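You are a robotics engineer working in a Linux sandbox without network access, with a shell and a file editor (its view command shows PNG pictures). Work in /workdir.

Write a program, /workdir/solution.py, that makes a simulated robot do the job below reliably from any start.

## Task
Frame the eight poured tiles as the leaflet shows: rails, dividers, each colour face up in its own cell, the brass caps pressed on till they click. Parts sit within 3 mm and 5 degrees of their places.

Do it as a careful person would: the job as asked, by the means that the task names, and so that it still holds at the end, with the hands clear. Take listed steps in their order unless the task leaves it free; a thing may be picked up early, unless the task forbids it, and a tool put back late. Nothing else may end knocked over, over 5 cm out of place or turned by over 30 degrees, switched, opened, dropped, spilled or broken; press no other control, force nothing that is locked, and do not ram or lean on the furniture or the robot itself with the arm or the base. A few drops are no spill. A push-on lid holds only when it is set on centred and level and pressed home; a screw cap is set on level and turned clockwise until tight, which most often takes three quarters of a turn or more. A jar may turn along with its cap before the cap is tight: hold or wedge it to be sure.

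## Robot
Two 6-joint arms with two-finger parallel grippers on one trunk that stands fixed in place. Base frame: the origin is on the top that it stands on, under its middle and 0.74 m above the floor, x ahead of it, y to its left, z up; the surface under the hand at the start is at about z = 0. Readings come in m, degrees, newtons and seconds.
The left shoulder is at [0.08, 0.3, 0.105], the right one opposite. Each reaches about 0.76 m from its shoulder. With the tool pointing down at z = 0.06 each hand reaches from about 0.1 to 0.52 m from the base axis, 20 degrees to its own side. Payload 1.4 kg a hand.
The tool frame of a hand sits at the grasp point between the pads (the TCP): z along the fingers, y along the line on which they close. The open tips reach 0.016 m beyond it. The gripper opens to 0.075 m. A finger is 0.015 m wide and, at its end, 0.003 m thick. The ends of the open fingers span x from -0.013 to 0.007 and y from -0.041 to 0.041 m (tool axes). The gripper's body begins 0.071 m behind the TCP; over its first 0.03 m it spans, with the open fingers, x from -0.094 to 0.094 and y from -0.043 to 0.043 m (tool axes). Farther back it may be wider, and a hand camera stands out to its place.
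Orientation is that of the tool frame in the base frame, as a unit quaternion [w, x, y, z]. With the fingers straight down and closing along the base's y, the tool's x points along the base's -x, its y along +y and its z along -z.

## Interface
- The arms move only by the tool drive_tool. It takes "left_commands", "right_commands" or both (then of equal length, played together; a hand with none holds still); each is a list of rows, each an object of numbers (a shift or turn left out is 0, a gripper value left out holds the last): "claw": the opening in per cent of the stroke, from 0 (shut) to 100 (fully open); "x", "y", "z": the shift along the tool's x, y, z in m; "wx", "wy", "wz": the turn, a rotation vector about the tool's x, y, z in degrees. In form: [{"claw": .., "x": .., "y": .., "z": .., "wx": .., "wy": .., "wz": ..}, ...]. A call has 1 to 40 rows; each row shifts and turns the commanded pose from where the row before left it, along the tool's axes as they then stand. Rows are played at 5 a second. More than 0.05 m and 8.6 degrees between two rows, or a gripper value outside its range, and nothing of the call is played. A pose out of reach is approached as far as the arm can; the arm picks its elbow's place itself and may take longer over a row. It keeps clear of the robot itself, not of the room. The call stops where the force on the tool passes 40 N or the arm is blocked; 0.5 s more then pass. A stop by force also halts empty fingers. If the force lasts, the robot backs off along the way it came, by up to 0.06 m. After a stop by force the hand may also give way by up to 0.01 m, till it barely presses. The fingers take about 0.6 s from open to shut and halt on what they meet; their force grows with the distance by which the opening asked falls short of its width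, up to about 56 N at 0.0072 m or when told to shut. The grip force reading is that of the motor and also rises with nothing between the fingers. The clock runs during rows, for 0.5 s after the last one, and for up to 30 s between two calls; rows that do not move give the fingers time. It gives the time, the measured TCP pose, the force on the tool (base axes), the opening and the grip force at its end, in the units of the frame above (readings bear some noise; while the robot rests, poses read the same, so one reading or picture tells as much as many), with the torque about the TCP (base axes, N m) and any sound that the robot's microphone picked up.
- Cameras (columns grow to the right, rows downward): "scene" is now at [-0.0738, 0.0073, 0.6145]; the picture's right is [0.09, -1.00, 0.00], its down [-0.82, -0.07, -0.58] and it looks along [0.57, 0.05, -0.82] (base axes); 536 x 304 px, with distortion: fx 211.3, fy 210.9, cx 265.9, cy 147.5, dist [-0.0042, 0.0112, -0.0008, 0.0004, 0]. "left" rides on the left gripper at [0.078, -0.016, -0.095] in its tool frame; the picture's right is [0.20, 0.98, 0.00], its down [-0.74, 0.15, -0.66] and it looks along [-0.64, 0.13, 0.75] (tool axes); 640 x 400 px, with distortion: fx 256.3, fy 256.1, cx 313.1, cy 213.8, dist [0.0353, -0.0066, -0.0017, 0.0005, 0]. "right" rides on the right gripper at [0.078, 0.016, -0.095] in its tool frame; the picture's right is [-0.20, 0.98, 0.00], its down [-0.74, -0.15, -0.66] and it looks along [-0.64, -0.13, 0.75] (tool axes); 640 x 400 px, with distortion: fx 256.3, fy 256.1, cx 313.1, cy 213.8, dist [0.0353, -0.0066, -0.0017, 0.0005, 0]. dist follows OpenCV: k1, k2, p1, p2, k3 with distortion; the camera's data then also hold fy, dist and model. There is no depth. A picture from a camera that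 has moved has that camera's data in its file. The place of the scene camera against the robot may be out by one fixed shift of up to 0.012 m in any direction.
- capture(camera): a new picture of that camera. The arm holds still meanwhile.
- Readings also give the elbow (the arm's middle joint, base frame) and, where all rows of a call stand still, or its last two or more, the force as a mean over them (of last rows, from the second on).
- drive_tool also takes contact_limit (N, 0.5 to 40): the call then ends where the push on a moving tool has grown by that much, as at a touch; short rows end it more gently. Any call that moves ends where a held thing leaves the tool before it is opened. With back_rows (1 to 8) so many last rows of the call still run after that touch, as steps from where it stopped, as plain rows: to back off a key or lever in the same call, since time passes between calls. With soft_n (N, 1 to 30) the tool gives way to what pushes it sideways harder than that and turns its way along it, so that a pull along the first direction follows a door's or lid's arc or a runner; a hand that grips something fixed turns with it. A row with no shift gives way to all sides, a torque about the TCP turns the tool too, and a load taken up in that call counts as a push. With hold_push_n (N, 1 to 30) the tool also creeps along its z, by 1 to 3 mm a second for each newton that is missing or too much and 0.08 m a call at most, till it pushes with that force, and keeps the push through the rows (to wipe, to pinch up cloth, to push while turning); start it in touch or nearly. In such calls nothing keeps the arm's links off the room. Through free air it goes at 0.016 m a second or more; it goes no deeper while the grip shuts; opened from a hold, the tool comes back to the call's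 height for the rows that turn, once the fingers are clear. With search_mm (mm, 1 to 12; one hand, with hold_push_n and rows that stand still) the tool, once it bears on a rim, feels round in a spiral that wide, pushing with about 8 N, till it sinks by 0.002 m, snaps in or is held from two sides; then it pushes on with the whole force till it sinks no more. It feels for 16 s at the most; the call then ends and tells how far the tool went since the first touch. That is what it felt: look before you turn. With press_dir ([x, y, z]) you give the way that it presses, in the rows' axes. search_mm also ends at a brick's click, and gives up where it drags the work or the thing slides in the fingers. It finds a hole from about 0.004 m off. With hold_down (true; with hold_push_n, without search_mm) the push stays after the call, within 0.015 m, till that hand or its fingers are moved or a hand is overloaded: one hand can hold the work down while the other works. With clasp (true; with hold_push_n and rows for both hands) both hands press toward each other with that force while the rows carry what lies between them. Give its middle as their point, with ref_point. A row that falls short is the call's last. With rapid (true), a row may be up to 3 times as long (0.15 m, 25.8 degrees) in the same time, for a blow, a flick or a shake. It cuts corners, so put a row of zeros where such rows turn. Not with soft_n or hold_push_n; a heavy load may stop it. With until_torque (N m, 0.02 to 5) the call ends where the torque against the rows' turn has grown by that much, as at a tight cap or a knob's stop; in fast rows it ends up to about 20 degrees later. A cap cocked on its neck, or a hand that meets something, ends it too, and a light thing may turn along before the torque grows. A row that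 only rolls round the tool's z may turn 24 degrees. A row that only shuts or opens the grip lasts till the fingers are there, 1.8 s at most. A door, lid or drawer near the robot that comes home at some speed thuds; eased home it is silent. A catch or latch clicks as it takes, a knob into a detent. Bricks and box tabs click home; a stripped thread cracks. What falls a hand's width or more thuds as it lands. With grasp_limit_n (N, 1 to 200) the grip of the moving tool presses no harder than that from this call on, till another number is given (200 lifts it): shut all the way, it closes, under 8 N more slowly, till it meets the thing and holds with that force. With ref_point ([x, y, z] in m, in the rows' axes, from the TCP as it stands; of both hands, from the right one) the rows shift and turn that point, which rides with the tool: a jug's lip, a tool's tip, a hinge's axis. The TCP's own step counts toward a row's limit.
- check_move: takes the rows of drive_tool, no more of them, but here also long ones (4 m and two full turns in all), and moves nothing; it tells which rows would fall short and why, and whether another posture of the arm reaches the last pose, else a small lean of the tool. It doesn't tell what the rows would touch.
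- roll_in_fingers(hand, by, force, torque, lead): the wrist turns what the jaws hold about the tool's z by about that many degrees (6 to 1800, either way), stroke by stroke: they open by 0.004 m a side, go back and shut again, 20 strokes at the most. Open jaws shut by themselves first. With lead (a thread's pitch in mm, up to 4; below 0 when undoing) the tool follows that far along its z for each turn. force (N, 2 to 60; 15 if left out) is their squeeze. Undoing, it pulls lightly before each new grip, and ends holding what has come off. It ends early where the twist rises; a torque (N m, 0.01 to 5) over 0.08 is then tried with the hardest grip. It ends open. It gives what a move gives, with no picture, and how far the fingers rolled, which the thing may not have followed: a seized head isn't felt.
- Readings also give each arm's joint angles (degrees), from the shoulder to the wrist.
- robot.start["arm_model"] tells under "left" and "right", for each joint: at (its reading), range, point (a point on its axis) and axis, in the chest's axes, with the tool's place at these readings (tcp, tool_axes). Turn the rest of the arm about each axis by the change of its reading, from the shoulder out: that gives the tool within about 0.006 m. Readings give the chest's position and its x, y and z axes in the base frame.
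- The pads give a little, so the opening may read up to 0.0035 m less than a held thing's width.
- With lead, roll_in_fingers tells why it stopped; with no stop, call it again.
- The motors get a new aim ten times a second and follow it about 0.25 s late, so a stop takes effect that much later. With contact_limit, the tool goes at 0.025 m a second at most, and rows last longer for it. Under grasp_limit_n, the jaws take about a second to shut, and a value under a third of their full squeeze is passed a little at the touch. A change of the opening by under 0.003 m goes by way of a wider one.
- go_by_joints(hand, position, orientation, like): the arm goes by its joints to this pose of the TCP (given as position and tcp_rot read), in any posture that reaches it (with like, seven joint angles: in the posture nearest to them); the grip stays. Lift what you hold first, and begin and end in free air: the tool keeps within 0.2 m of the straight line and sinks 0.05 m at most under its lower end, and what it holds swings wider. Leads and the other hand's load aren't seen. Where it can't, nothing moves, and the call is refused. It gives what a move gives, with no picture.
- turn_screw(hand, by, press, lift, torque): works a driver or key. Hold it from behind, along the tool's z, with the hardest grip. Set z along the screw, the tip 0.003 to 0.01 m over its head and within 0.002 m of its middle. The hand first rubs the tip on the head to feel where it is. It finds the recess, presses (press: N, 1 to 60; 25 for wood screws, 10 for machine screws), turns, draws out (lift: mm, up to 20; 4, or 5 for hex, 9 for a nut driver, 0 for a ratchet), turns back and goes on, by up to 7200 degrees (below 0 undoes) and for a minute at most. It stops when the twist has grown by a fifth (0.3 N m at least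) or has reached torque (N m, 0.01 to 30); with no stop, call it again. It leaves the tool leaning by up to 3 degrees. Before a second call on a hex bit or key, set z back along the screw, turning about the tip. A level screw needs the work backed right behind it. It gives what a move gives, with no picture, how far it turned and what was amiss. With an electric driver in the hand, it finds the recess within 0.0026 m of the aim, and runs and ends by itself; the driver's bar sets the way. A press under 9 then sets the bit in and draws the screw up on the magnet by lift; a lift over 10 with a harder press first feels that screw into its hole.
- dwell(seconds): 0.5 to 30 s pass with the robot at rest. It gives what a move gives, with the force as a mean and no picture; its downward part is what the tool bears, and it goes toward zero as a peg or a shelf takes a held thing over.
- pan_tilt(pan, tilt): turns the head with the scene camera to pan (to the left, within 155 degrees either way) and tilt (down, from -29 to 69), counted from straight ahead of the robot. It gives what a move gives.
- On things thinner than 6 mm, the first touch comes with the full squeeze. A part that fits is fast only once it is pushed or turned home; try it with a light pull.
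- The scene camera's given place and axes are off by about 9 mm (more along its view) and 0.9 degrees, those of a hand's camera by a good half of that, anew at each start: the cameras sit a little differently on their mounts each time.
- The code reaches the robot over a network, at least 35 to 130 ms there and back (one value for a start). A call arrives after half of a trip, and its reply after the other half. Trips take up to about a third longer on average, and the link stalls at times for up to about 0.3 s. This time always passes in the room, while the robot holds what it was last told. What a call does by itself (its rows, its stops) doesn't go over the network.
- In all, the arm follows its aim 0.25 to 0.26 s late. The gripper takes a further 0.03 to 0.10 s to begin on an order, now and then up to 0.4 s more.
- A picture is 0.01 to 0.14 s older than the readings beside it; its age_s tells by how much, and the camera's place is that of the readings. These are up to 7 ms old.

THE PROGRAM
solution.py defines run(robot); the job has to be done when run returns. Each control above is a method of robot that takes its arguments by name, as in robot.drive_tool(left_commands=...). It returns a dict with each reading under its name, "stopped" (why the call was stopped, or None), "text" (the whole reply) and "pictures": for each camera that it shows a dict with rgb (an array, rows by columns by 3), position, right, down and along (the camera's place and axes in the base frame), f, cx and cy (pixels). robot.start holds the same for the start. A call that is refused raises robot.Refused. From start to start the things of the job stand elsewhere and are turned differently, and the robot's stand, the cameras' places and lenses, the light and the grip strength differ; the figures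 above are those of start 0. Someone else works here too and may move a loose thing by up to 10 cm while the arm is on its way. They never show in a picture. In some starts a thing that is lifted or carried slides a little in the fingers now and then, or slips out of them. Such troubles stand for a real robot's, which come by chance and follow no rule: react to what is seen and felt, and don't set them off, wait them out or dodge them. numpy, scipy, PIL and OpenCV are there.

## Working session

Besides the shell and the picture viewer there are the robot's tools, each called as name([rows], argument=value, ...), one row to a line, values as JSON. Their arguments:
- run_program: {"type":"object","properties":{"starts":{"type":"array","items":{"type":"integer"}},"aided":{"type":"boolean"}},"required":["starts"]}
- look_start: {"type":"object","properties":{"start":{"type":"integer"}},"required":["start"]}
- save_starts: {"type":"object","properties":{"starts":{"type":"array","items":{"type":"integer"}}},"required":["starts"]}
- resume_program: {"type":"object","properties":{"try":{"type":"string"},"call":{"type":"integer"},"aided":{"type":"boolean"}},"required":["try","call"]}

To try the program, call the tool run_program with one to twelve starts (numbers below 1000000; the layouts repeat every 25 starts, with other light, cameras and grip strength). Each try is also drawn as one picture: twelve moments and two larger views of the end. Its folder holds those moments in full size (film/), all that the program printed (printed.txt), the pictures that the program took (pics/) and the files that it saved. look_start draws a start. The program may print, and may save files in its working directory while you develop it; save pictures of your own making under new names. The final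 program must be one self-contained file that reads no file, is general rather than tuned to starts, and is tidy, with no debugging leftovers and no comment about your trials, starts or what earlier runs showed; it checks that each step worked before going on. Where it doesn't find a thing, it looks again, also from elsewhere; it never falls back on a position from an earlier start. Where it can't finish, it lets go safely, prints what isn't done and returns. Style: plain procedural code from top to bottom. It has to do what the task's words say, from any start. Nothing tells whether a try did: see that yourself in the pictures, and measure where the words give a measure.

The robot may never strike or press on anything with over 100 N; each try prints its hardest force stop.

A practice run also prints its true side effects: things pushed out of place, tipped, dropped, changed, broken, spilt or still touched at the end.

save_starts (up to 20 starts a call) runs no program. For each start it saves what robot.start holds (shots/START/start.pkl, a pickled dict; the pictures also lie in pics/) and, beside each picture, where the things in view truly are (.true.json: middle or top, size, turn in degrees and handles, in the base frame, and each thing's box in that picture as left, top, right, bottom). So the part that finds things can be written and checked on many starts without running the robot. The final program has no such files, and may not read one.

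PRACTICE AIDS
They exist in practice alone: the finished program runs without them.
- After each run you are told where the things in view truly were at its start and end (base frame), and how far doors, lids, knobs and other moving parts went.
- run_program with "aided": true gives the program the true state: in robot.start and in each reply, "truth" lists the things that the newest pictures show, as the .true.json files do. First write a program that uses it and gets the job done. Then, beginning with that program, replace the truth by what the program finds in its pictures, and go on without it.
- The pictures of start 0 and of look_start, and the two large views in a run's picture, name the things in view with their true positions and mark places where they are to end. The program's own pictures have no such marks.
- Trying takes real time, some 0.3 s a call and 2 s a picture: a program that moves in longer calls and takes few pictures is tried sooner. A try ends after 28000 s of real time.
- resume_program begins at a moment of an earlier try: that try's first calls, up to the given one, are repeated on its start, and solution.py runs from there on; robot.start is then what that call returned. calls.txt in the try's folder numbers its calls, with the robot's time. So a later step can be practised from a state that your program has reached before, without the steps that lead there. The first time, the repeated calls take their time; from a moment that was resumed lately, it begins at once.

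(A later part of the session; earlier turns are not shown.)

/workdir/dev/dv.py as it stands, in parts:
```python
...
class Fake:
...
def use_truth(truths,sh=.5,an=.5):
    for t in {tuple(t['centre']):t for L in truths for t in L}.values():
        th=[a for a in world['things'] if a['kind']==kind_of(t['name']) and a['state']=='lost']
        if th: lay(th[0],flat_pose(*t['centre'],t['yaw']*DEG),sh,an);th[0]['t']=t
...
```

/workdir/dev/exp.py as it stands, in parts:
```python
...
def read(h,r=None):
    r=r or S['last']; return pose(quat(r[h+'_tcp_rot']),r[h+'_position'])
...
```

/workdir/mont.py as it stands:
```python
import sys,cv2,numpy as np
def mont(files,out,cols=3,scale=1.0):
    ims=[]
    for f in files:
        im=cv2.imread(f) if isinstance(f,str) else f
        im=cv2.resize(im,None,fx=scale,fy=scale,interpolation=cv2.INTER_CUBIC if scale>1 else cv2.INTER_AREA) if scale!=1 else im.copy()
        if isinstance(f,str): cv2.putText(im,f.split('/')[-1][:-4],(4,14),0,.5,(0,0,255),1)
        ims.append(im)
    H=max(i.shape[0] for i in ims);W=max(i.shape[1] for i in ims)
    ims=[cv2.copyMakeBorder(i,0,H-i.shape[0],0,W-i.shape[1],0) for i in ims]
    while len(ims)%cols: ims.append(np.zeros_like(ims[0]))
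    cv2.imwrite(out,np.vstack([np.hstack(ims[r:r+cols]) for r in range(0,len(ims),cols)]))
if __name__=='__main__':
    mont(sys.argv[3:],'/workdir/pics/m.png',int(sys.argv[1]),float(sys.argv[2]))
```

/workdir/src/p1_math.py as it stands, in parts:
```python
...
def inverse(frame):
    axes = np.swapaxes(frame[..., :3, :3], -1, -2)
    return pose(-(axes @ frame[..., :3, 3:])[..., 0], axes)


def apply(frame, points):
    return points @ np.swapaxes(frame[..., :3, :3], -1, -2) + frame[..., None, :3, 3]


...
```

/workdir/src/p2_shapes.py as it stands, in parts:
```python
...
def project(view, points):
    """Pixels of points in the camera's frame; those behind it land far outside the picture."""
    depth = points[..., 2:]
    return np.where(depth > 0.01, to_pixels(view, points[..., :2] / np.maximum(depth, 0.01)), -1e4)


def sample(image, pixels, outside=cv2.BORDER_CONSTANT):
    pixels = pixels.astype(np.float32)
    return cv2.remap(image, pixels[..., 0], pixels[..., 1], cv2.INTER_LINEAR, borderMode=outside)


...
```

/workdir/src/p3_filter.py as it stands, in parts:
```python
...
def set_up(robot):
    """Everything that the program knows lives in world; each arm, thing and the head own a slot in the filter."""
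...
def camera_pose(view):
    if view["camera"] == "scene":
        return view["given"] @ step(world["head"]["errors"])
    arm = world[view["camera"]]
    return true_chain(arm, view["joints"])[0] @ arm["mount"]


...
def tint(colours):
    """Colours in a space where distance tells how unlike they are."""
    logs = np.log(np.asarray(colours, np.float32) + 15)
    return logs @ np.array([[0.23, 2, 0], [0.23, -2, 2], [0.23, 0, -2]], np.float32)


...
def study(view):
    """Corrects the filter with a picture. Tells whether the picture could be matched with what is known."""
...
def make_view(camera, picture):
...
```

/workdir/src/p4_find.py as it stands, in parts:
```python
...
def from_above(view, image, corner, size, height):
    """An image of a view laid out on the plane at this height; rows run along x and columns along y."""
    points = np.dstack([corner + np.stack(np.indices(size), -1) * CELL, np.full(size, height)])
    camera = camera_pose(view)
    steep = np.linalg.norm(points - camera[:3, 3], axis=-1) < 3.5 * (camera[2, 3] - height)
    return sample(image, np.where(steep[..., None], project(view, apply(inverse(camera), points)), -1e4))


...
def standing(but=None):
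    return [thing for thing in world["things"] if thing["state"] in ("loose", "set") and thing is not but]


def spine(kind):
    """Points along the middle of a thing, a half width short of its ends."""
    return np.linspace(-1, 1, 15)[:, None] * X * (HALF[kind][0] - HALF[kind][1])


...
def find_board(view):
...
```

```bash
cd /workdir; cat src/p2_shapes.py
```

```text
# ---------------------------------------------------------------- shapes (in millimetres)

# Colours as they look once the picture is scaled so that the table has its own colour.
TABLE = np.array([205.0, 180.0, 135.0])
COLOURS = {
    "grey": (120, 122, 121), "wood": (240, 220, 155), "peg": (190, 130, 72), "brown": (108, 82, 62),
    "white": (250, 250, 238), "brass": (190, 140, 30), "black": (45, 42, 38),
    "teal": (47, 170, 174), "gold": (238, 175, 62), "cream": (252, 242, 195), "green": (136, 212, 47),
    "blue": (70, 90, 182), "purple": (108, 58, 145), "pink": (255, 130, 178), "red": (212, 56, 53),
}
SIDE_LIGHT = np.array([0.55, 0.49, 0.42])
TILES = ("teal", "gold", "cream", "green", "blue", "purple", "pink", "red")
SIZES = {"nest": (182, 310, 11.4), "board": (160, 288, 8), "long rail": (288, 22, 12), "short rail": (160, 22, 12),
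         "cap": (16, 16, 13), "long divider": (243, 12, 10), "short divider": (115, 12, 10)}
SIZES.update({colour: (50, 50, 20) for colour in TILES})
HALF = {kind: np.array(size) * MM / 2 for kind, size in SIZES.items()}
BOARD_TOP = 13 * MM
PEG_HEIGHT = 20 * MM


def solid(corners, colour):
    """A convex solid with its faces and with sample points along its edges."""
    corners = np.array(corners, float) * MM
    planes = ConvexHull(corners).equations
    planes = planes[np.unique(np.round(planes, 5) + 0.0, axis=0, return_index=True)[1]]
    lies_on = np.abs(corners @ planes[:, :3].T + planes[:, 3]) < 1e-7
    edges = []
    for i, j in itertools.combinations(range(len(corners)), 2):
        faces = planes[lies_on[i] & lies_on[j], :3]
        if len(faces) >= 2:
            span = corners[j] - corners[i]
            count = max(1, round(np.linalg.norm(span) / (1.5 * MM)))
            edges += [np.r_[corners[i] + span * (k + 0.5) / count, span / count, faces[0], faces[1]]
                      for k in range(count)]
    return {"corners": corners, "planes": planes, "edges": np.array(edges), "colour": np.array(COLOURS[colour], float)}


def block(colour, *ranges):
    return solid(list(itertools.product(*ranges)), colour)


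def turned(colour, x, y, rings):
    angles = np.arange(12) * np.pi / 6
    return solid([(x + 1.02 * r * np.cos(a), y + 1.02 * r * np.sin(a), z) for r, z in rings for a in angles], colour)


def finger(side, pad):
    """The solids of one finger, from its tip up, grown by pad."""
    rings = [[(x, side * y, z) for x in (7 + pad, back - pad) for y in (inner - pad, outer + pad)]
             for z, back, inner, outer in ((16 + pad, -5.1, -0.84, 1.8), (-9.3, -26.4, -0.26, 6.1),
                                           (-44.1, -59.6, 2.54, 20.5), (-60, -95, 4, 48))]
    return [solid(lower + upper, "black") for lower, upper in zip(rings, rings[1:])]


def make_shapes():
    shapes = {colour: [block(colour, (-25, 25), (-25, 25), (-10, 10))] for colour in TILES}
    walls = [((-90.9, -80.7), (-155.1, 155.1)), ((80.7, 90.9), (30, 155.1)), ((80.7, 90.9), (-155.1, -30)),
             ((-80.7, 80.7), (144.7, 155.1)), ((-80.7, 80.7), (-155.1, -144.7))]
    shapes["nest"] = [block("grey", xs, ys, (-5.7, 5.7)) for xs, ys in walls]
    shapes["board"] = [block("wood", (-80, 80), (-144, 144), (-4, 4)), block("brass", (80, 103), (-12, 12), (-4, -2))]
    shapes["board"] += [turned("peg", x, y, ((3.9, 4), (3.9, 22.5), (3, 24))) for x in (-69, 69) for y in (-133, 133)]
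    shapes["long rail"] = [block("brown", (-144, 144), (-11, 11), (-6, 0)),
                           block("brown", (-121.5, 121.5), (-11, 11), (0, 6))]
    shapes["short rail"] = [block("brown", (-57.5, 57.5), (-11, 11), (-6, 0)),
                            block("brown", (-80, 80), (-11, 11), (0, 6))]
    shapes["long divider"] = [block("white", (-121.5, 121.5), (-6, 6), (-5, 0))]
    shapes["long divider"] += [block("white", (x - 25.5, x + 25.5), (-6, 6), (0, 5)) for x in (-96, -32, 32, 96)]
    shapes["short divider"] = [block("white", (-57.5, 57.5), (-6, 6), (0, 5))]
    shapes["short divider"] += [block("white", (x - 25.5, x + 25.5), (-6, 6), (-5, 0)) for x in (-32, 32)]
    shapes["cap"] = [turned("brass", 0, 0, ((8, -6.5), (8, 2.5), (6, 5.3), (2.5, 6.5)))]
    return shapes


SHAPES = make_shapes()
FINGER_TIPS = {side: finger(side, 0)[:2] for side in (-1, 1)}
FINGER_MASKS = {side: finger(side, 0.8) for side in (-1, 1)}
PALM_MASK = [block("black", (-95, 9), (-90, 90), (-100, -59))]


# ---------------------------------------------------------------- pictures

def to_pixels(view, rays):
    k1, k2, p1, p2, k3 = view["dist"]
    x, y = rays[..., 0], rays[..., 1]
    square = np.minimum(x * x + y * y, 4)
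    scale = 1 + square * (k1 + square * (k2 + square * k3))
    return np.stack([view["f"] * (x * scale + 2 * p1 * x * y + p2 * (square + 2 * x * x)) + view["cx"],
                     view["fy"] * (y * scale + p1 * (square + 2 * y * y) + 2 * p2 * x * y) + view["cy"]], -1)


def to_rays(view, pixels):
    lens = np.array([[view["f"], 0, view["cx"]], [0, view["fy"], view["cy"]], [0, 0, 1]])
    return cv2.undistortPoints(np.array(pixels, float).reshape(-1, 1, 2), lens, np.array(view["dist"])).reshape(-1, 2)


def project(view, points):
    """Pixels of points in the camera's frame; those behind it land far outside the picture."""
    depth = points[..., 2:]
    return np.where(depth > 0.01, to_pixels(view, points[..., :2] / np.maximum(depth, 0.01)), -1e4)


def sample(image, pixels, outside=cv2.BORDER_CONSTANT):
    pixels = pixels.astype(np.float32)
    return cv2.remap(image, pixels[..., 0], pixels[..., 1], cv2.INTER_LINEAR, borderMode=outside)


def cast(rays, bodies):
    """Depth, colour and body number along camera rays. A body is (solids, pose in the camera, its use)."""
    rays = np.c_[rays, np.ones(len(rays))].astype(np.float32)
    depth, colour, owner = np.full(len(rays), 9.0), np.tile(TABLE, (len(rays), 1)), np.full(len(rays), -1)
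    for number, (solids, frame, _) in enumerate(bodies):
        for part in solids:
            corners = apply(frame, part["corners"])
            if corners[:, 2].min() > 0.01:
                flat = corners[:, :2] / corners[:, 2:]
                (left, top), (right, bottom) = flat.min(0), flat.max(0)
                near = np.flatnonzero((rays[:, 0] > left) & (rays[:, 0] < right)
                                      & (rays[:, 1] > top) & (rays[:, 1] < bottom))
            else:
                near = np.arange(len(rays) * (corners[:, 2].max() > 0.01))
            normals = part["planes"][:, :3] @ frame[:3, :3].T
            heights = part["planes"][:, 3] - normals @ frame[:3, 3]
            front = heights > 0
            if not len(near) or not front.any():
                continue
            nearness = (normals / -heights[:, None]).astype(np.float32) @ rays[near].T
            face, entry = nearness[front].argmin(0), nearness[front].min(0)
            hit = entry > np.maximum(nearness[~front].max(0), 1 / depth[near])
            depth[near[hit]], owner[near[hit]] = 1 / entry[hit], number
            light = SIDE_LIGHT + (1 - SIDE_LIGHT) * np.clip(part["planes"][front, 2:3], 0, 1)
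            colour[near[hit]] = part["colour"] * light[face[hit]]
    return depth, colour, owner


def edge_samples(view, bodies, spacing):
    """Visible points on the bodies' edges: place in the camera's frame, normal in the picture, body number."""
    height, width = view["image"].shape[:2]
    found = [np.zeros((0, 6))]
    for number, (solids, frame, use) in enumerate(bodies):
        if use is None:
            continue
        edges = np.vstack([part["edges"] for part in solids])
        points, spans = apply(frame, edges[:, :3]), edges[:, 3:6] @ frame[:3, :3].T
        eye = inverse(frame)[:3, 3] - edges[:, :3]
        first, second = (eye * edges[:, 6:9]).sum(1) > 0, (eye * edges[:, 9:]).sum(1) > 0
        depth = np.maximum(points[:, 2:], 0.01)
        along = (spans[:, :2] - points[:, :2] / depth * spans[:, 2:]) / depth
        length = np.linalg.norm(along, axis=1) + 1e-12
        pixels = project(view, points)
        keep = (first != second) | first & ((edges[:, 6:9] * edges[:, 9:]).sum(1) < 0.6)
        keep &= (points[:, 2] > 0.03) & (pixels > 3).all(1) & (pixels < (width - 4, height - 4)).all(1)
        keep &= np.arange(len(edges)) * 0.618034 % 1 < length * view["f"] / spacing
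        found.append(np.c_[points, -along[:, 1] / length, along[:, 0] / length, np.full(len(edges), number)][keep])
    found = np.vstack(found)
    return found[cast(found[:, :2] / found[:, 2:3], bodies)[0] > found[:, 2] - 0.4 * MM]


def match_edges(view, bodies, reach, scale):
    """Edge samples, how many pixels off each is found in the picture, and how alike it looks (0 to 1)."""
    samples = edge_samples(view, bodies, (3 if view["camera"] == "scene" else 5) * scale)
    rays, normals = samples[:, :2] / samples[:, 2:3], samples[:, 3:5] * scale / view["f"]
    half, span = 5, int(np.ceil(reach / scale)) + 1
    across = np.arange(-half, half)[:, None] + 0.5
    _, colours, owners = cast((rays[:, None] + across * normals[:, None]).reshape(-1, 2), bodies)
    wanted = np.diff(colours.reshape(-1, 2 * half, 3), axis=1)
    masks = np.array([use is None for _, _, use in bodies] + [False])
    keep = (np.linalg.norm(wanted[:, half - 1], axis=1) > 20) & ~masks[owners.reshape(-1, 2 * half)].any(1)
    if not keep.any():
        return samples[keep], np.zeros(0), np.zeros(0)
    samples, rays, normals = samples[keep], rays[keep], normals[keep]
    taps = np.arange(1 - half, half)
    wanted = np.exp(-0.5 * ((taps[:, None] - taps) / 1.1) ** 2) / (1.1 * 2.5066) @ wanted[keep]
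    window = np.exp(-0.5 * (taps / 3) ** 2)

    image = view["image"] if scale == 1 else cv2.GaussianBlur(view["image"], (0, 0), 0.6 * scale)
    lines = rays[:, None] + (np.arange(-half - span, half + span)[:, None] + 0.5) * normals[:, None]
    sideways = (normals[:, ::-1] * (-1.2, 1.2))[:, None]
    profile = sum(sample(image, to_pixels(view, lines + k * sideways), cv2.BORDER_REPLICATE) for k in (-1, 0, 1)) / 3
    seen = np.lib.stride_tricks.sliding_window_view(np.diff(profile, axis=1), len(taps), axis=1)
    cross = np.einsum("nsci,nic->ns", seen, wanted * window[:, None])
    seen_power = np.einsum("nsci,i->ns", seen * seen, window)
    wanted_power = np.einsum("nic,i->n", wanted * wanted, window)[:, None]
    likeness = cross / (2 * np.sqrt(seen_power * wanted_power + 1e-6)) + cross / (seen_power + wanted_power)
    likeness = np.where((cross[:, 1:-1] >= cross[:, :-2]) & (cross[:, 1:-1] >= cross[:, 2:]), likeness[:, 1:-1], -1)
    best, rows = (likeness - 0.15 * (np.arange(1 - span, span) / span) ** 2).argmax(1), np.arange(len(samples))
    before, peak, after = cross[rows, best], cross[rows, best + 1], cross[rows, best + 2]
    fraction = np.clip(0.5 * (before - after) / np.minimum(before - 2 * peak + after, -1e-6), -0.5, 0.5)
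    return samples, (best + 1 - span + fraction) * scale, likeness[rows, best]


def edge_slopes(view, samples, frame):
    """Pixels that each sample moves for a small step of its body in the body's own axes."""
    rays = samples[:, :2] / samples[:, 2:3]
    slopes = np.c_[samples[:, 3:5], -(samples[:, 3:5] * rays).sum(1)] * view["f"] / samples[:, 2:3] @ frame[:3, :3]
    return np.c_[slopes, np.cross(apply(inverse(frame), samples[:, :3]), slopes)]


def edge_weights(likeness, misses, width, scale):
    return np.clip((likeness - 0.35) / 0.4, 0, 1) / (1.5 * scale * (1 + (misses / width) ** 2)) ** 2


def given_pose(picture):
    return pose(picture["position"], squared_up(np.transpose([picture["right"], picture["down"], picture["along"]])))


def find_mount(view, nominal, opening):
    """The camera's pose in the tool's frame, from the outline of the open fingers; None if they are not seen."""
    fingers = {side: pose(Y * side * opening / 2) for side in (-1, 1)}
    outline = np.zeros(view["image"].shape[:2], np.uint8)
    for side, frame in fingers.items():
        for part in FINGER_TIPS[side]:
            pixels = project(view, apply(inverse(nominal) @ frame, part["corners"]))
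            cv2.fillConvexPoly(outline, cv2.convexHull(pixels.astype(np.int32)), 1)
    dark = (view["image"].max(2) < 85) & (np.ptp(view["image"], axis=2) < 30)
    overlap = cv2.matchTemplate(dark[110:290, 130:500].astype(np.float32) - 0.5,
                                outline[150:250, 170:460].astype(np.float32) - 0.5, cv2.TM_CCORR)
    row, column = np.unravel_index(overlap.argmax(), overlap.shape)
    offset = np.r_[np.array([column - 40, row - 40]) * 0.12 / view["f"], 0, 0, 0, 0]
    firmness = np.diag(spread(6, 0.3) ** -2.0)
    for reach, scale in ((16, 2), (10, 2), (6, 1), (3, 1), (2, 1)):
        tool = step(offset) @ inverse(nominal)
        bodies = [(FINGER_TIPS[side], tool @ frame, True) for side, frame in fingers.items()]
        samples, misses, likeness = match_edges(view, bodies + [(PALM_MASK, tool @ pose(Z * 0.016), None)], reach, scale)
        slopes, change = edge_slopes(view, samples, np.eye(4)), np.zeros(6)
        for width in np.geomspace(reach, 0.5 * scale + 0.1 * reach, 8):
            weighted = slopes.T * edge_weights(likeness, misses - slopes @ change, width, scale)
            change = np.linalg.solve(weighted @ slopes + firmness, weighted @ misses - firmness @ offset)
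        offset = offset + change
    agree = (likeness > 0.45) & (np.abs(misses - slopes @ change) < 1.2)
    return nominal @ inverse(step(offset)) if agree.sum() > 0.55 * max(len(agree), 30) else None
```

```bash
cd /workdir; cat src/p3_filter.py
```

```text
# ---------------------------------------------------------------- the filter

KINDS = ["nest", "board"] + ["long rail"] * 2 + ["short rail"] * 2 + ["cap"] * 4 + ["long divider"]
KINDS += ["short divider"] * 3 + list(TILES)
VIEW_SPREAD = spread(0.12, 0.05)
world = {}


def set_up(robot):
    """Everything that the program knows lives in world; each arm, thing and the head own a slot in the filter."""
    start = robot.start
    world.update(robot=robot, reply=start, random=np.random.default_rng(0), head={"errors": np.zeros(6)},
                 false=[], bare=np.zeros(MAP_SIZE, np.uint8))
    world["things"] = [{"kind": kind, "state": "lost", "pose": np.eye(4)} for kind in KINDS]
    world["nest"], world["board"] = world["things"][:2]
    for hand in HANDS:
        arm = world[hand] = make_arm(start, hand)
        arm["joints"] = arm["rest joints"] = arm["at"]
        arm["nominal mount"] = arm["mount"] = inverse(arm["tool"]) @ given_pose(start["pictures"][hand])
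    spreads = []
    for owner, own in [(world[hand], ERROR_SPREAD) for hand in HANDS] + [(world["head"], spread(7, 0.6))] + [
            (thing, spread(1, 1)) for thing in world["things"]]:
        owner["slot"] = np.arange(len(own)) + len(spreads)
        spreads += list(own)
    world["doubt"] = np.diag(np.square(spreads))


def forget(slot, spreads):
    world["doubt"][slot, :] = world["doubt"][:, slot] = 0
    loosen(slot, spreads)


def loosen(slot, spreads):
    world["doubt"][slot, slot] += spreads ** 2


def lay(thing, frame, shift=4.0, angle=4.0):
    """Notes that a thing lies flat on the table at about this pose."""
    thing.update(state="loose", pose=flat_pose(*frame[:2, 3], HALF[thing["kind"]][2], yaw_of(frame)))
    forget(thing["slot"], spread((shift, shift, 0.05), (0.03, 0.03, angle)))


def shift_estimate(change):
    for owner in (world["left"], world["right"], world["head"]):
        owner["errors"] = owner["errors"] + change[owner["slot"]]
    for thing in world["things"]:
        thing["pose"] = thing["pose"] @ step(change[thing["slot"]])


def age_rest(arm, joints):
    """The part of an arm's error that varies with place is forgotten as the arm travels."""
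    way = gap(chain(arm, arm["rest joints"])[0], chain(arm, joints)[0])
    kept = np.exp(-np.linalg.norm(way / spread(150, 45)) - 0.02)
    rest = arm["slot"][-6:]
    arm["errors"] = np.r_[arm["errors"][:-6], arm["errors"][-6:] * kept]
    arm["rest joints"] = joints
    world["doubt"][rest, :] *= kept
    world["doubt"][:, rest] *= kept
    loosen(rest, REST_SPREAD * np.sqrt(1 - kept ** 2))
    loosen(arm["slot"], ERROR_SPREAD * 0.004)


def camera_pose(view):
    if view["camera"] == "scene":
        return view["given"] @ step(world["head"]["errors"])
    arm = world[view["camera"]]
    return true_chain(arm, view["joints"])[0] @ arm["mount"]


def camera_effects(view):
    """Step of the camera, in its own axes, for each number in the filter."""
    effects = np.zeros((6, len(world["doubt"])))
    if view["camera"] == "scene":
        effects[:, world["head"]["slot"]] = np.eye(6)
    else:
        arm = world[view["camera"]]
        effects[:, arm["slot"]] = carry_over(inverse(arm["mount"])) @ error_effects(arm, view["joints"])
    return effects


def hand_masks(view):
    if view["camera"] == "scene":
        return []
    tool = inverse(world[view["camera"]]["mount"])
    return [(FINGER_MASKS[side], tool @ pose(Y * side * view["opening"] / 2), None) for side in (-1, 1)] + [
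        (PALM_MASK, tool, None)]


def bodies_in(view):
    """What should show in a view. The pose of a held thing is kept in the frame of its tool."""
    outer, bodies = inverse(camera_pose(view)), []
    for thing in world["things"]:
        if thing["state"] == view["camera"]:
            bodies.append((SHAPES[thing["kind"]], inverse(world[thing["state"]]["mount"]) @ thing["pose"], thing))
        elif thing["state"] in ("loose", "set"):
            frame = outer @ thing["pose"]
            reach = 0.7 if view["camera"] != "scene" else 2
            if -0.1 < frame[2, 3] and np.linalg.norm(frame[:3, 3]) < reach:
                bodies.append((SHAPES[thing["kind"]], frame, thing))
    return bodies + hand_masks(view)


def tint(colours):
    """Colours in a space where distance tells how unlike they are."""
    logs = np.log(np.asarray(colours, np.float32) + 15)
    return logs @ np.array([[0.23, 2, 0], [0.23, -2, 2], [0.23, 0, -2]], np.float32)


def aim_roughly(view):
    """Searches the camera poses that the filter allows for the one whose colours agree best with the picture."""
    height, width = view["image"].shape[:2]
    grid = np.stack(np.meshgrid(np.arange(0, width, 4), np.arange(0, height, 4)), -1)
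    rays, bodies = to_rays(view, grid), bodies_in(view)
    depth, colours, owners = cast(rays, bodies)
    riding = np.array([use is None or use["state"] in HANDS for _, _, use in bodies] + [False])[owners]
    telling = (owners >= 0) & ~riding & (np.linalg.norm(tint(colours) - tint(TABLE), axis=1) > 0.35)
    chosen = world["random"].permutation(np.flatnonzero(telling))[:500]
    effects = camera_effects(view)
    allowed = effects @ world["doubt"] @ effects.T
    if len(chosen) < 20:
        return np.zeros(len(world["doubt"]))
    points, wanted = np.c_[rays[chosen], np.ones(len(chosen))] * depth[chosen, None], tint(colours[chosen])
    image = tint(cv2.GaussianBlur(view["image"], (0, 0), 1.5))
    image[cv2.resize(riding.reshape(grid.shape[:2]).astype(np.uint8), (width, height)) > 0] = 0
    mean, cloud = np.zeros(6), allowed * 1.5
    for _ in range(10):
        tries = world["random"].multivariate_normal(mean, cloud, 500, method="cholesky")
        seen = sample(image, project(view, apply(inverse(step(tries)), points)))
        best = tries[np.argsort(-np.exp(-((seen - wanted) ** 2).sum(-1) / 0.15).sum(1))[:35]]
        mean, cloud = best.mean(0), np.cov(best.T) * 1.2 + cloud * 0.15
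    return world["doubt"] @ effects.T @ np.linalg.solve(allowed, mean)


def fit_edges(view, change, stages):
    """Moves the estimate till the edges meet. Gives each thing's (samples, share that agree), and the new doubt."""
    doubt, effects = world["doubt"], camera_effects(view)
    shift_estimate(change)
    for reach, scale in stages:
        bodies = bodies_in(view)
        samples, misses, likeness = match_edges(view, bodies, reach, scale)
        numbers = np.unique(samples[:, 5]).astype(int)
        if not len(numbers):
            return {}, doubt
        links, slopes = np.zeros((len(numbers), 6, len(doubt))), np.zeros((len(samples), len(numbers), 6))
        for i, number in enumerate(numbers):
            _, frame, thing = bodies[number]
            links[i] = -carry_over(inverse(frame)) @ effects * (thing["state"] not in HANDS)
            links[i, :, thing["slot"]] += np.eye(6)
            slopes[samples[:, 5] == number, i] = edge_slopes(view, samples[samples[:, 5] == number], frame)
        links, slopes = links.reshape(-1, len(doubt)), slopes.reshape(len(samples), -1)
        allowed = links @ doubt @ links.T + np.diag(np.tile(VIEW_SPREAD, len(numbers)) ** 2)
        whole, left = misses + slopes @ (links @ change), misses
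        trusted, members = np.ones(len(samples), bool), samples[:, 5] == numbers[:, None]
        for width in np.geomspace(reach, 0.5 * scale + 0.1 * reach, 8):
            weighted = slopes.T * edge_weights(likeness, left, width, scale) * trusted
            blend = np.linalg.inv(np.eye(len(allowed)) + weighted @ slopes @ allowed)
            pull = blend @ weighted @ whole
            left = whole - slopes @ (allowed @ pull)
            shares = (members & (likeness > 0.45) & (np.abs(left) < 1.2)).sum(1) / members.sum(1)
            trusted = (shares > 0.4) @ members if reach <= 3 and width < 1.2 else trusted
        shift_estimate(doubt @ (links.T @ pull) - change)
        change = doubt @ (links.T @ pull)
    gain = links @ doubt
    doubt = doubt - gain.T @ blend @ weighted @ slopes @ gain
    marks = {id(bodies[n][2]): (count, share) for n, count, share in zip(numbers, members.sum(1), shares)}
    return marks, (doubt + doubt.T) / 2


def study(view):
    """Corrects the filter with a picture. Tells whether the picture could be matched with what is known."""
    owners = [world["left"], world["right"], world["head"]] + world["things"]
    before = [dict(owner) for owner in owners]
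    effects, doubt = camera_effects(view), world["doubt"]
    blur = np.sqrt(np.diag(effects @ doubt @ effects.T) @ [25, 25, 10, 1, 1, 0.5]) * view["f"]
    for attempt in range(int(blur > 8), 3):
        world["doubt"] = doubt
        change = aim_roughly(view) if attempt else np.zeros(len(doubt))
        stages = [(16, 3), (10, 2), (5, 1), (3, 1)]
        marks, world["doubt"] = fit_edges(view, change, stages[2 * (view["camera"] == "scene"):])
        for thing in world["things"]:
            thing["samples"], thing["agreement"] = marks.get(id(thing), (0, 0.0))
        standing = np.array([(t["samples"], t["agreement"]) for t in world["things"] if t["state"] not in HANDS])
        view["agreement"] = standing.prod(1).sum() / max(standing[:, 0].sum(), 1)
        if view["agreement"] > 0.55 or standing[:, 0].sum() < 15 and not attempt:
            return True
        for owner, old in zip(owners, before):
            owner.update(old, agreement=0.0, samples=owner.get("samples", 0))
    world["doubt"] = doubt
    return False


def evenly_lit(view):
    """The picture, scaled smoothly so that the table and the board have their own colours all over it."""
    image = view["rgb"].astype(np.float32)
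    height, width = image.shape[:2]
    x, y = np.meshgrid(np.linspace(-1, 1, width), np.linspace(-height / width, height / width, height))
    terms = np.dstack([np.ones_like(x), x, y, x * x, x * y, y * y])
    rays = to_rays(view, np.stack(np.meshgrid(np.arange(0, width, 6), np.arange(0, height, 6)), -1))
    _, colours, owners = cast(rays, bodies_in(view))
    camera = camera_pose(view)
    ways = np.c_[rays, np.ones(len(rays))] @ camera[:3, :3].T
    ground = camera[:2, 3] + ways[:, :2] * camera[2, 3] / np.maximum(-ways[:, 2:], 1e-3)
    middle = world["nest"]["pose"][1, 3]
    plain = (owners < 0) & (np.abs(ground - (0.35, middle)) < (0.35, 0.5)).all(1) | (colours == COLOURS["wood"]).all(1)
    some = image[::6, ::6].reshape(-1, 3)
    ratios = np.log((some + 1) / colours)
    plain &= (np.ptp(ratios, axis=1) < 0.3) & (ratios.mean(1) > -0.7)
    if plain.sum() < 40:
        return image
    ratios, rows = ratios[plain], terms[::6, ::6].reshape(-1, 6)[plain]
    field = np.vstack([np.median(ratios, axis=0), np.zeros((5, 3))])
    for scatter in (0.2, 0.15, 0.1, 0.07, 0.07):
        weighted = rows.T / (1 + ((ratios - rows @ field) ** 2).sum(1) / scatter ** 2) ** 2
        field = np.linalg.solve(weighted @ rows + np.diag([0, 1, 1, 2, 2, 2]), weighted @ ratios)
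    light = terms @ field
    bounded = np.clip(light.mean(2, keepdims=True), *np.percentile((rows @ field).mean(1), (1, 99)))
    return image / np.exp(bounded + np.median(rows @ field - (rows @ field).mean(1, keepdims=True), axis=0)).astype(np.float32)


def make_view(camera, picture):
    view = dict(picture, camera=camera, given=given_pose(picture))
    if camera != "scene":
        arm = world[camera]
        view["opening"] = world["reply"][camera + "_opening"]
        view["joints"] = solve(arm, view["given"] @ inverse(arm["nominal mount"]), arm["joints"], chain)[0]
        age_rest(arm, view["joints"])
    view["image"] = evenly_lit(view)
    view["clear"] = clear_of_arms(view) if camera == "scene" else np.ones(view["image"].shape[:2], np.uint8)
    return view
```

```bash
cd /workdir; cat src/p4_find.py; cat dev/dv.py; cat t.py; cat solution.py
```

```text
# ---------------------------------------------------------------- finding things

KIND_COLOUR = {"nest": "dark", **{colour: colour for colour in TILES}, "long rail": "brown", "short rail": "brown",
               "long divider": "white", "short divider": "white", "cap": "brass"}
# The parts lie within this reach of the nest: (x from, x to, y from, y to).
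KIT_AREA = np.array([-0.42, 0.38, -0.53, 0.53])
CELL = 2 * MM
MAP_CORNER, MAP_SIZE = np.array([-0.2, -1.2]), (550, 1200)


def cover(view, mask, bodies):
    """Blanks the outlines of bodies in a mask."""
    for solids, frame, _ in bodies:
        for part in solids:
            points = apply(frame, part["edges"][:, :3])
            if (points[:, 2] > 0.012).any():
                pixels = np.round(project(view, points[points[:, 2] > 0.012])).astype(np.int32)
                cv2.fillConvexPoly(mask, cv2.convexHull(pixels), 0)
    return mask


def clear_of_arms(view):
    """The pixels of a scene picture that the arms do not cover."""
    clear = np.ones(view["image"].shape[:2], np.uint8)
    for hand in HANDS:
        tool, points, _ = chain(world[hand], world[hand]["joints"])
        corners = np.vstack([points[0] * (1, 1, 0), points, tool[:3, 3]])
        for point in apply(inverse(camera_pose(view)), np.linspace(corners[:-1], corners[1:], 12).reshape(-1, 3)):
            radius = 0.045 * view["f"] * np.linalg.norm(point) / max(point[2], 0.05) ** 2
            cv2.circle(clear, project(view, point).astype(int).tolist(), int(radius), 0, -1)
    return clear


def ramp(value, low, high):
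    return np.clip((value - low) / (high - low), 0, 1)


def chance_of(view, name):
    """For each pixel, how much it looks like the table or like the top of a thing of this colour."""
    if "chances" not in view:
        image = cv2.GaussianBlur(view["image"], (0, 0), 0.3 if view["camera"] == "scene" else 1.2)
        light, red, yellow = cv2.split(tint(image) - tint(TABLE))
        hue, depth, value = cv2.split(cv2.cvtColor(image, cv2.COLOR_RGB2HSV))
        plain = ramp(np.abs(red), 0.3, 0.15)
        chances = view["chances"] = {
            "table": ramp(np.abs(light + 0.05), 0.2, 0.13) * ramp(np.abs(yellow), 0.3, 0.18) * plain,
            "bare": ramp(np.abs(light), 0.08, 0.06) * ramp(np.abs(yellow), 0.16, 0.12) * ramp(np.abs(red), 0.1, 0.08),
            "dark": ramp(light, -0.06, -0.18),
            "white": ramp(light, 0.06, 0.17) * ramp(yellow, 0.0, -0.12) * plain,
            "cream": ramp(light, 0.04, 0.1) * ramp(yellow, -0.42, -0.32) * ramp(yellow, 0.3, 0.15) * plain,
            "brown": ramp(light, -0.14, -0.28) * ramp(light, -0.95, -0.75) * ramp(red, -0.1, 0.02)
            * ramp(red, 0.7, 0.5) * ramp(yellow, 0.45, 0.25),
            "brass": ramp(yellow, 0.2, 0.45) * ramp(light, -0.03, -0.12) * ramp(np.abs(hue - 40), 18, 12)}
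        for colour in set(TILES) - {"cream"}:
            own = cv2.cvtColor(np.float32([[COLOURS[colour]]]), cv2.COLOR_RGB2HSV)[0, 0]
            chances[colour] = ramp(np.abs((hue - own[0] + 180) % 360 - 180), *((16, 11) if colour in (
                "red", "pink", "gold") else (30, 20))) * ramp(value / own[2], 0.55, 0.7)
            chances[colour] *= ramp(depth, 0.42, 0.52) if colour in ("gold", "red") else ramp(depth, 0.15, 0.27)
    return view["chances"][name]


def from_above(view, image, corner, size, height):
    """An image of a view laid out on the plane at this height; rows run along x and columns along y."""
    points = np.dstack([corner + np.stack(np.indices(size), -1) * CELL, np.full(size, height)])
    camera = camera_pose(view)
    steep = np.linalg.norm(points - camera[:3, 3], axis=-1) < 3.5 * (camera[2, 3] - height)
    return sample(image, np.where(steep[..., None], project(view, apply(inverse(camera), points)), -1e4))


def templates(kind, yaw):
    """Weights over the top of a thing and over a band around it."""
    length, width = HALF[kind][:2]
    reach = int((np.hypot(length, width) + 0.014) / CELL)
    x, y = np.meshgrid(*[np.arange(-reach, reach + 1) * CELL] * 2, indexing="ij")
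    along, across = np.abs(x * np.cos(yaw) + y * np.sin(yaw)), np.abs(y * np.cos(yaw) - x * np.sin(yaw))
    outside = np.hypot(x, y) - length if kind == "cap" else np.maximum(along - length, across - width)
    inside = np.clip(-outside / CELL + 0.3, 0, 1) * (outside > (-0.009 if kind == "nest" else -1))
    band = (outside > (0.006 if kind == "cap" else 0.003)) & (outside < 0.011) | (
        (kind == "nest") & (outside < -0.015) & (outside > -0.025))
    band = band * np.where((along > length) & (across < width) & (length > 2 * width), 4.0, 1.0)
    return (inside / inside.sum()).astype(np.float32), (band / band.sum()).astype(np.float32)


def spot(view, kind, area):
    """Places in an area where a view shows a thing of this kind that is not yet known, as (score, pose)."""
    corner, size = area[::2], tuple(((area[1::2] - area[::2]) / CELL).astype(int))
    seen = cv2.erode(cover(view, view["clear"].copy(), bodies_in(view)), np.ones((3, 3))).astype(np.float32)
    chance = chance_of(view, KIND_COLOUR[kind])
    foreign = chance + (kind != "nest") * 0.5 * (1 - chance_of(view, "table"))
    layers = np.dstack([1.4 * chance - 0.4, foreign]) * seen[..., None]
    layers = from_above(view, layers, corner, size, HALF[kind][2] * (1 if kind == "cap" else 2))
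    rows, columns = np.nonzero(cv2.blur(layers[..., 0], (3, 3)) > 0.3)
    if not len(rows):
        return []
    pad = int(HALF[kind][0] / CELL) + 8
    low = np.maximum([rows.min() - pad, columns.min() - pad], 0)
    layers = cv2.split(layers[low[0]:rows.max() + pad, low[1]:columns.max() + pad])
    yaws = np.arange(0, symmetry(kind), 0.004 / HALF[kind][0])
    best, best_yaw = np.full(layers[0].shape, -1.0), np.zeros(layers[0].shape)
    for yaw in yaws[np.abs(np.sin(yaws)) < 0.4] if kind == "nest" else yaws:
        inside, band = (cv2.filter2D(layer, -1, weights, borderType=cv2.BORDER_CONSTANT)
                        for layer, weights in zip(layers, templates(kind, yaw)))
        best_yaw[inside - band > best], best = yaw, np.maximum(best, inside - band)
    peaks = np.argwhere((best > 0.15) & (best >= cv2.dilate(best, np.ones((9, 9)))))
    found = [(best[r, c], flat_pose(*(corner + (low + (r, c)) * CELL), HALF[kind][2], best_yaw[r, c])) for r, c in peaks]
    return sorted(found, key=lambda entry: -entry[0])


def symmetry(kind):
    """The least turn that leaves a thing looking the same."""
    return 15 * DEG if kind == "cap" else np.pi / 2 if kind in TILES else np.pi


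def footprint(thing, corner, grow):
    points = apply(thing["pose"], (HALF[thing["kind"]] + grow) * [(1, 1, 0), (1, -1, 0), (-1, -1, 0), (-1, 1, 0)])
    return np.round((points[:, :2] - corner) / CELL).astype(np.int32)[:, ::-1]


def distance_to(things, points):
    """Distance from points to the nearest of these things, taken as boxes; below 0 inside one."""
    least = np.full(points.shape[:-1], 1.0)
    for thing in things:
        beyond = np.abs((points - thing["pose"][:3, 3]) @ thing["pose"][:3, :3]) - HALF[thing["kind"]]
        least = np.minimum(least, np.linalg.norm(np.maximum(beyond, 0), axis=-1) + np.minimum(beyond.max(-1), 0))
    return least


def standing(but=None):
    return [thing for thing in world["things"] if thing["state"] in ("loose", "set") and thing is not but]


def spine(kind):
    """Points along the middle of a thing, a half width short of its ends."""
    return np.linspace(-1, 1, 15)[:, None] * X * (HALF[kind][0] - HALF[kind][1])


def kit_area():
    return KIT_AREA + np.repeat(world["nest"]["pose"][:2, 3], 2)


def find_lost(view, area, least=0.3, only=None):
    """Looks for the lost parts in a view, the long ones first. Tells whether any was found."""
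    any_found = False
    for kind in list(KIND_COLOUR)[1:]:
        lost = [thing for thing in world["things"] if thing["kind"] == kind and thing["state"] == "lost"
                and (only is None or thing is only)]
        for score, frame in spot(view, kind, area) if lost else []:
            free = distance_to(standing(), apply(frame, spine(kind))).min() > 0.5 * HALF[kind][1]
            if lost and free and score > least and not is_false(kind, frame):
                lay(lost.pop(0), frame, 10, 0.004 / HALF[kind][0] / DEG)
                any_found = True
    return any_found


def is_false(kind, frame):
    """Whether a closer look has shown that no such part lies here."""
    return any(kind == other and np.linalg.norm(frame[:2, 3] - place) < 0.02 for other, place in world["false"])


def find_board(view):
    found = spot(view, "nest", np.array([0.0, 0.8, -0.8, 0.8]))
    if not found or found[0][0] < 0.3:
        return False
    frame = found[0][1]
    frame = frame @ flat_pose(0, 0, 0, np.pi * (frame[0, 0] < 0))
    lay(world["nest"], frame, 20, 3)
    lay(world["board"], frame, 0.4, 0.15)
    slots = np.r_[world["nest"]["slot"], world["board"]["slot"]]
    shared = np.tile(world["doubt"][np.ix_(slots[:6], slots[:6])], (2, 2))
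    shared[:6, :6] = 0
    world["doubt"][np.ix_(slots, slots)] += shared
    world["board"]["pose"][2, 3] = BOARD_TOP - HALF["board"][2]
    world["nest"]["state"] = world["board"]["state"] = "set"
    return True


def map_table(view):
    """Adds the bare table that a view shows to the map; all else may be something tall."""
    bare = from_above(view, chance_of(view, "bare") * view["clear"], MAP_CORNER, MAP_SIZE, 0.0) > 0.5
    world["bare"] |= cv2.morphologyEx(bare.astype(np.uint8), cv2.MORPH_OPEN, np.ones((7, 7)))
    for thing in standing():
        cv2.fillConvexPoly(world["bare"], footprint(thing, MAP_CORNER, 0.012), 1)
    for hand in HANDS:
        cv2.circle(world["bare"], ((world[hand]["points"][0, :2] - MAP_CORNER) / CELL).astype(int)[::-1], 70, 1, -1)
    cv2.circle(world["bare"], (-MAP_CORNER / CELL).astype(int)[::-1], 100, 1, -1)
    blocked = cv2.morphologyEx(1 - world["bare"], cv2.MORPH_OPEN, np.ones((13, 13)))
    world["room"] = CELL * (cv2.distanceTransform(1 - blocked, cv2.DIST_L2, 5)
                            - cv2.distanceTransform(blocked, cv2.DIST_L2, 5))


def joined(views):
    """One view out of several from the same place, each pixel from the first that the robot does not cover."""
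    whole = dict(views[0], image=views[0]["image"].copy(), clear=views[0]["clear"].copy())
    for view in views[1:]:
        new = view["clear"] > whole["clear"]
        whole["image"][new], whole["clear"][new] = view["image"][new], 1
    return whole
import pickle,sys,time,glob,os
for f in sorted(glob.glob('/workdir/src/p*.py')): exec(compile(open(f).read(),f,'exec'))
sys.path.insert(0,'/workdir')
from mont import mont
np.set_printoptions(precision=2,suppress=True,linewidth=220)
class Fake:
    def __init__(s,start): s.start=start
def kind_of(n): return {'corner cap':'cap','long frame rail':'long rail','short frame rail':'short rail'}.get(n,n.split()[0] if 'poured tile' in n else n)
def draw(view,sc=2,pts=True):
    im=cv2.resize(view['rgb'][...,::-1],None,fx=sc,fy=sc,interpolation=cv2.INTER_CUBIC);B=bodies_in(view)
    S,off,q=match_edges(view,B,3,1)
    for u,g in zip(project(view,S[:,:3]),(q>.45)&(np.abs(off)<1.2)): cv2.circle(im,tuple(np.round(((u+.5)*sc-.5)*8).astype(int)),8 if sc>1 else 6,(0,200,0) if g else (255,0,255),-1,cv2.LINE_AA,3)
    return im
def ortho(view,z=.008,res=.002,img=None,x=(-.02,.74),y=(.85,-.65)):
    xs,ys=np.meshgrid(np.arange(x[1],x[0],-res),np.arange(y[0],y[1],-res),indexing='ij')
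    P=np.stack([xs,ys,xs*0+z],-1);return sample(view['image'] if img is None else img,project(view,apply(inverse(camera_pose(view)),P)))
def use_truth(truths,sh=.5,an=.5):
    for t in {tuple(t['centre']):t for L in truths for t in L}.values():
        th=[a for a in world['things'] if a['kind']==kind_of(t['name']) and a['state']=='lost']
        if th: lay(th[0],flat_pose(*t['centre'],t['yaw']*DEG),sh,an);th[0]['t']=t
def labels(v):
    chance_of(v,'table');C=dict(COLOURS,table=(200,200,200),other=(0,0,0),white=(255,255,255),grey=(0,255,255),cream=(255,255,0),brass=(255,0,255))
    return (sum(c[...,None]*np.array(C[k]) for k,c in v['chances'].items() if k in C)*(.5+.5*v['clear'][...,None])).astype(np.uint8)[...,::-1]
exec(open('dev/dv.py').read())
ims=[]
for f in sorted(glob.glob('runs/007_*/log.pkl')):
    st,log=pickle.load(open(f,'rb'));set_up(Fake(st));t0=time.time()
    c,p,r,_=log[0];T={tuple(t['centre']):t for l in log for t in l[3]}.values()
    for h in HANDS: world[h]['joints']=np.radians(r[h+'_joint angles'])[JOINTS]
    v=make_view(c,p);sc=spot(v,'nest',np.array([0.0, 0.8, -0.8, 0.8]))[0][0];find_board(v);study(v);v=make_view(c,p);t1=time.time()
    _spot=spot;S={}
    def spot(v,k,a):
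        F=_spot(v,k,a);n=KINDS.count(k);S[k]=f"{k[:1]+k.split()[-1][:1]}{F[n-1][0] if len(F)>=n else 0:.2f}"+(f"/{F[n][0]:.2f}" if len(F)>n else '');return F
    find_lost(v,kit_area());spot=_spot;t2=time.time();study(v);map_table(v)
    miss=[];er=[]
    for t in T:
        k=kind_of(t['name'])
        if k not in KINDS: continue
        d=min([np.linalg.norm(a['pose'][:2,3]-t['centre'][:2]) for a in standing() if a['kind']==k]+[1])
        miss+=[k]*int(d>.025)
    print(f[10:17],f'{sc:.2f} {t1-t0:.1f} {t2-t1:.1f}s',' '.join(S.values()),'MISS',miss,'lost',[a['kind'] for a in world['things'] if a['state']=='lost'],world['nest']['pose'][:2,3]*1000)
    im=from_above(v,v['image']*(.5+.5*v['clear'][...,None]),MAP_CORNER,MAP_SIZE,.008).clip(0,255).astype(np.uint8)[...,::-1].copy()
    im[world['room']<0]//=np.array([1,2,2],np.uint8)
    for a in standing(): cv2.polylines(im,[footprint(a,MAP_CORNER,.004)],True,(0,0,255))
    y=int((world['nest']['pose'][1,3]+1.2)/CELL);ims.append(im[90:480,y-290:y+290][::-1,::-1])
mont(ims,'pics/m.png',3,1)
import os
import pickle
exec(open('/workdir/src/p1_math.py').read())
W={}
def rj(h):
    r=W['r'];T=pose(r[h+'_position'],Rotation.from_quat(r[h+'_tcp_rot'],scalar_first=True).as_matrix())
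    return solve(W[h],T,np.radians(r[h+'_joint angles'])[JOINTS],chain)[0]
def rows(h,q1,n=None):
    q0=rj(h)
    for n in range(1,40):
        T=chain(W[h],np.linspace(q0,q1,n+1))[0];D=gap(np.eye(4),inverse(T[:-1])@T[1:])
        if np.linalg.norm(D[:,:3],axis=1).max()<.045 and np.linalg.norm(D[:,3:],axis=1).max()<8*DEG:break
    return [dict(zip(('x','y','z','wx','wy','wz'),map(float,d/[1,1,1,DEG,DEG,DEG]))) for d in D]
def go(h,q):
    W['r']=W['robot'].drive_tool(**{h+'_commands':rows(h,q)})
    if W['r']['stopped'] or any('reach' in k for k in W['r']): print(W['r']['text'][:300])
def run(robot):
    W.update(robot=robot,r=robot.start);log=[]
    def cap(c):
        r=robot.capture(camera=c);log.append((c,r['pictures'][c],W['r'],r.get('truth')))
    for h in HANDS: W[h]=make_arm(robot.start,h)
    P=lambda a:np.radians([a,0,75,80,90,0])
    for h in HANDS:
        go(h,P(rj(h)[0]/DEG));go(h,P(-110))
    pan=robot.start['head pan, tilt'][0]
    W['r']=robot.pan_tilt(pan=pan,tilt=58);cap('scene')
    for h,s in zip(HANDS,(1,-1)):
        go(h,P(45));W['r']=robot.pan_tilt(pan=pan+s*15,tilt=58);cap('scene');go(h,P(-110))
    if os.getcwd().endswith('start100'):
        go('left',np.radians([0,0,75,80,90,0]));go('right',np.radians([0,0,75,80,90,0]))
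        f=open('cm.txt','w')
        for yaw in(0,-90):
          go('left',solve(W['left'],pose((.3,.2,.12),turn(Z*yaw*DEG)@DOWN))[0])
          go('right',solve(W['right'],pose((.3,-.05,.17),turn(Z*80*DEG)@turn(-Y*55*DEG)@DOWN))[0])
          cap('right')
        R=rows('left',solve(W['left'],pose((.05,.2,.01),turn(Z*-90*DEG)@DOWN))[0])
        f.write(str(robot.check_move(left_commands=R)))
        R=rows('left',solve(W['left'],pose((.3,-.05,.17),turn(Z*-50*DEG)@turn(-Y*30*DEG)@DOWN))[0])
        f.write(str(robot.check_move(left_commands=R)))
        f.write(str(robot.check_move(left_commands=[dict(z=.01)])))
    pickle.dump((robot.start,log),open('log.pkl','wb'))
    print('.'*400)
```

View /workdir/start0/pics/000_scene.png

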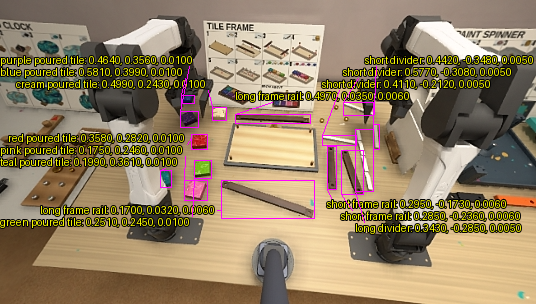

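```bash
cd /workdir; ls runs; cat mont.py; cat start0/pics/000_scene.true.json | head -c 2500; ls runs/007_start100 runs/007_start100/pics
```

```text
003_start18
004_start0
005_start0
005_start25
005_start50
005_start75
006_start100
006_start102
006_start118
007_start100
007_start101
007_start102
007_start103
007_start107
007_start111
007_start112
007_start115
007_start116
007_start118
007_start119
007_start121
import sys,cv2,numpy as np
def mont(files,out,cols=3,scale=1.0):
    ims=[]
    for f in files:
        im=cv2.imread(f) if isinstance(f,str) else f
        im=cv2.resize(im,None,fx=scale,fy=scale,interpolation=cv2.INTER_CUBIC if scale>1 else cv2.INTER_AREA) if scale!=1 else im.copy()
        if isinstance(f,str): cv2.putText(im,f.split('/')[-1][:-4],(4,14),0,.5,(0,0,255),1)
        ims.append(im)
    H=max(i.shape[0] for i in ims);W=max(i.shape[1] for i in ims)
    ims=[cv2.copyMakeBorder(i,0,H-i.shape[0],0,W-i.shape[1],0) for i in ims]
    while len(ims)%cols: ims.append(np.zeros_like(ims[0]))
    cv2.imwrite(out,np.vstack([np.hstack(ims[r:r+cols]) for r in range(0,len(ims),cols)]))
if __name__=='__main__':
    mont(sys.argv[3:],'/workdir/pics/m.png',int(sys.argv[1]),float(sys.argv[2]))
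runs/007_start100:
calls.txt
cm.txt
film
film.png
log.pkl
pics
printed.txt
solution.py

runs/007_start100/pics:
000_left.json
000_left.png
000_right.json
000_right.png
000_scene.json
000_scene.png
007_scene.json
007_scene.png
011_scene.json
011_scene.png
016_scene.json
016_scene.png
024_right.json
024_right.png
028_right.json
028_right.pngcat: start0/pics/000_scene.true.json: No such file or directory
```

```bash
cd /workdir; export OPENBLAS_NUM_THREADS=1; cat > t2.py <<'E'
exec(open('dev/dv.py').read())
ims=[]
for f in sorted(glob.glob('runs/007_*/log.pkl')):
    st,log=pickle.load(open(f,'rb'));set_up(Fake(st))
    c,p,r,_=log[0];T={tuple(t['centre']):t for l in log for t in l[3]}.values()
    for h in HANDS: world[h]['joints']=np.radians(r[h+'_joint angles'])[JOINTS]
    v=make_view(c,p);find_board(v);study(v);v=make_view(c,p)
    use_truth([l[3] for l in log],1,1);study(v)
    tn=tint(cv2.GaussianBlur(v['image'],(0,0),.3))-tint(TABLE)
    out={}
    for a in standing():
        k=a['kind']
        if k in('long divider','short divider','cream','cap','long rail'):
            P=apply(a['pose'],spine(k)+Z*HALF[k][2]);px=project(v,apply(inverse(camera_pose(v)),P))
            out.setdefault(k,[]).append(np.median(sample(tn,px[None])[0],0))
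    print(f[14:17],' | '.join(k[:1]+k.split()[-1][:2]+' '+' '.join(f"{x[0]:.2f},{x[1]:.2f},{x[2]:.2f}" for x in L[:2]) for k,L in out.items() if k in('long divider','short divider','cream')))
    y=int((world['nest']['pose'][1,3]+1.2)/CELL)
    im=from_above(v,v['image'],MAP_CORNER,MAP_SIZE,.008).clip(0,255).astype(np.uint8)[...,::-1]
    ims.append(im[130:450,y-250:y+250][::-1,::-1])
mont(ims[:9],'pics/m.png',3,1)
E
python3 t2.py
```

```text
100 ldi 0.20,-0.25,-0.44 | sdi 0.20,-0.24,-0.41 0.18,-0.22,-0.39 | ccr 0.20,-0.17,-0.11
101 ldi 0.29,-0.22,-0.40 | sdi 0.29,-0.22,-0.40 0.25,-0.17,-0.34 | ccr 0.25,-0.08,-0.09
102 ldi 0.17,-0.21,-0.37 | sdi 0.17,-0.19,-0.34 0.15,-0.20,-0.35 | ccr 0.18,-0.08,-0.05
103 ldi 0.21,-0.25,-0.51 | sdi 0.22,-0.24,-0.46 0.23,-0.25,-0.49 | ccr 0.17,-0.06,-0.06
107 ldi 0.23,-0.23,-0.40 | sdi 0.22,-0.19,-0.34 0.24,-0.22,-0.38 | ccr 0.21,-0.09,-0.07
111 ldi 0.26,-0.23,-0.40 | sdi 0.23,-0.21,-0.38 0.25,-0.22,-0.36 | ccr 0.19,-0.09,-0.06
112 ldi 0.19,-0.21,-0.39 | sdi 0.21,-0.22,-0.39 0.21,-0.22,-0.39 | ccr 0.21,-0.09,-0.06
115 ldi 0.20,-0.17,-0.32 | sdi 0.21,-0.18,-0.33 0.20,-0.17,-0.31 | ccr 0.19,-0.12,-0.09
116 ldi 0.26,-0.29,-0.44 | sdi 0.26,-0.23,-0.39 0.26,-0.24,-0.40 | ccr 0.25,-0.13,-0.07
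118 ldi 0.24,-0.26,-0.44 | sdi 0.27,-0.24,-0.42 0.24,-0.19,-0.37 | ccr 0.22,-0.12,-0.08
119 ldi 0.25,-0.25,-0.42 | sdi 0.28,-0.29,-0.41 0.28,-0.28,-0.40 | ccr 0.21,-0.10,-0.07
121 ldi 0.18,-0.28,-0.47 | sdi 0.16,-0.23,-0.39 0.20,-0.29,-0.49 | ccr 0.20,-0.25,-0.12
```

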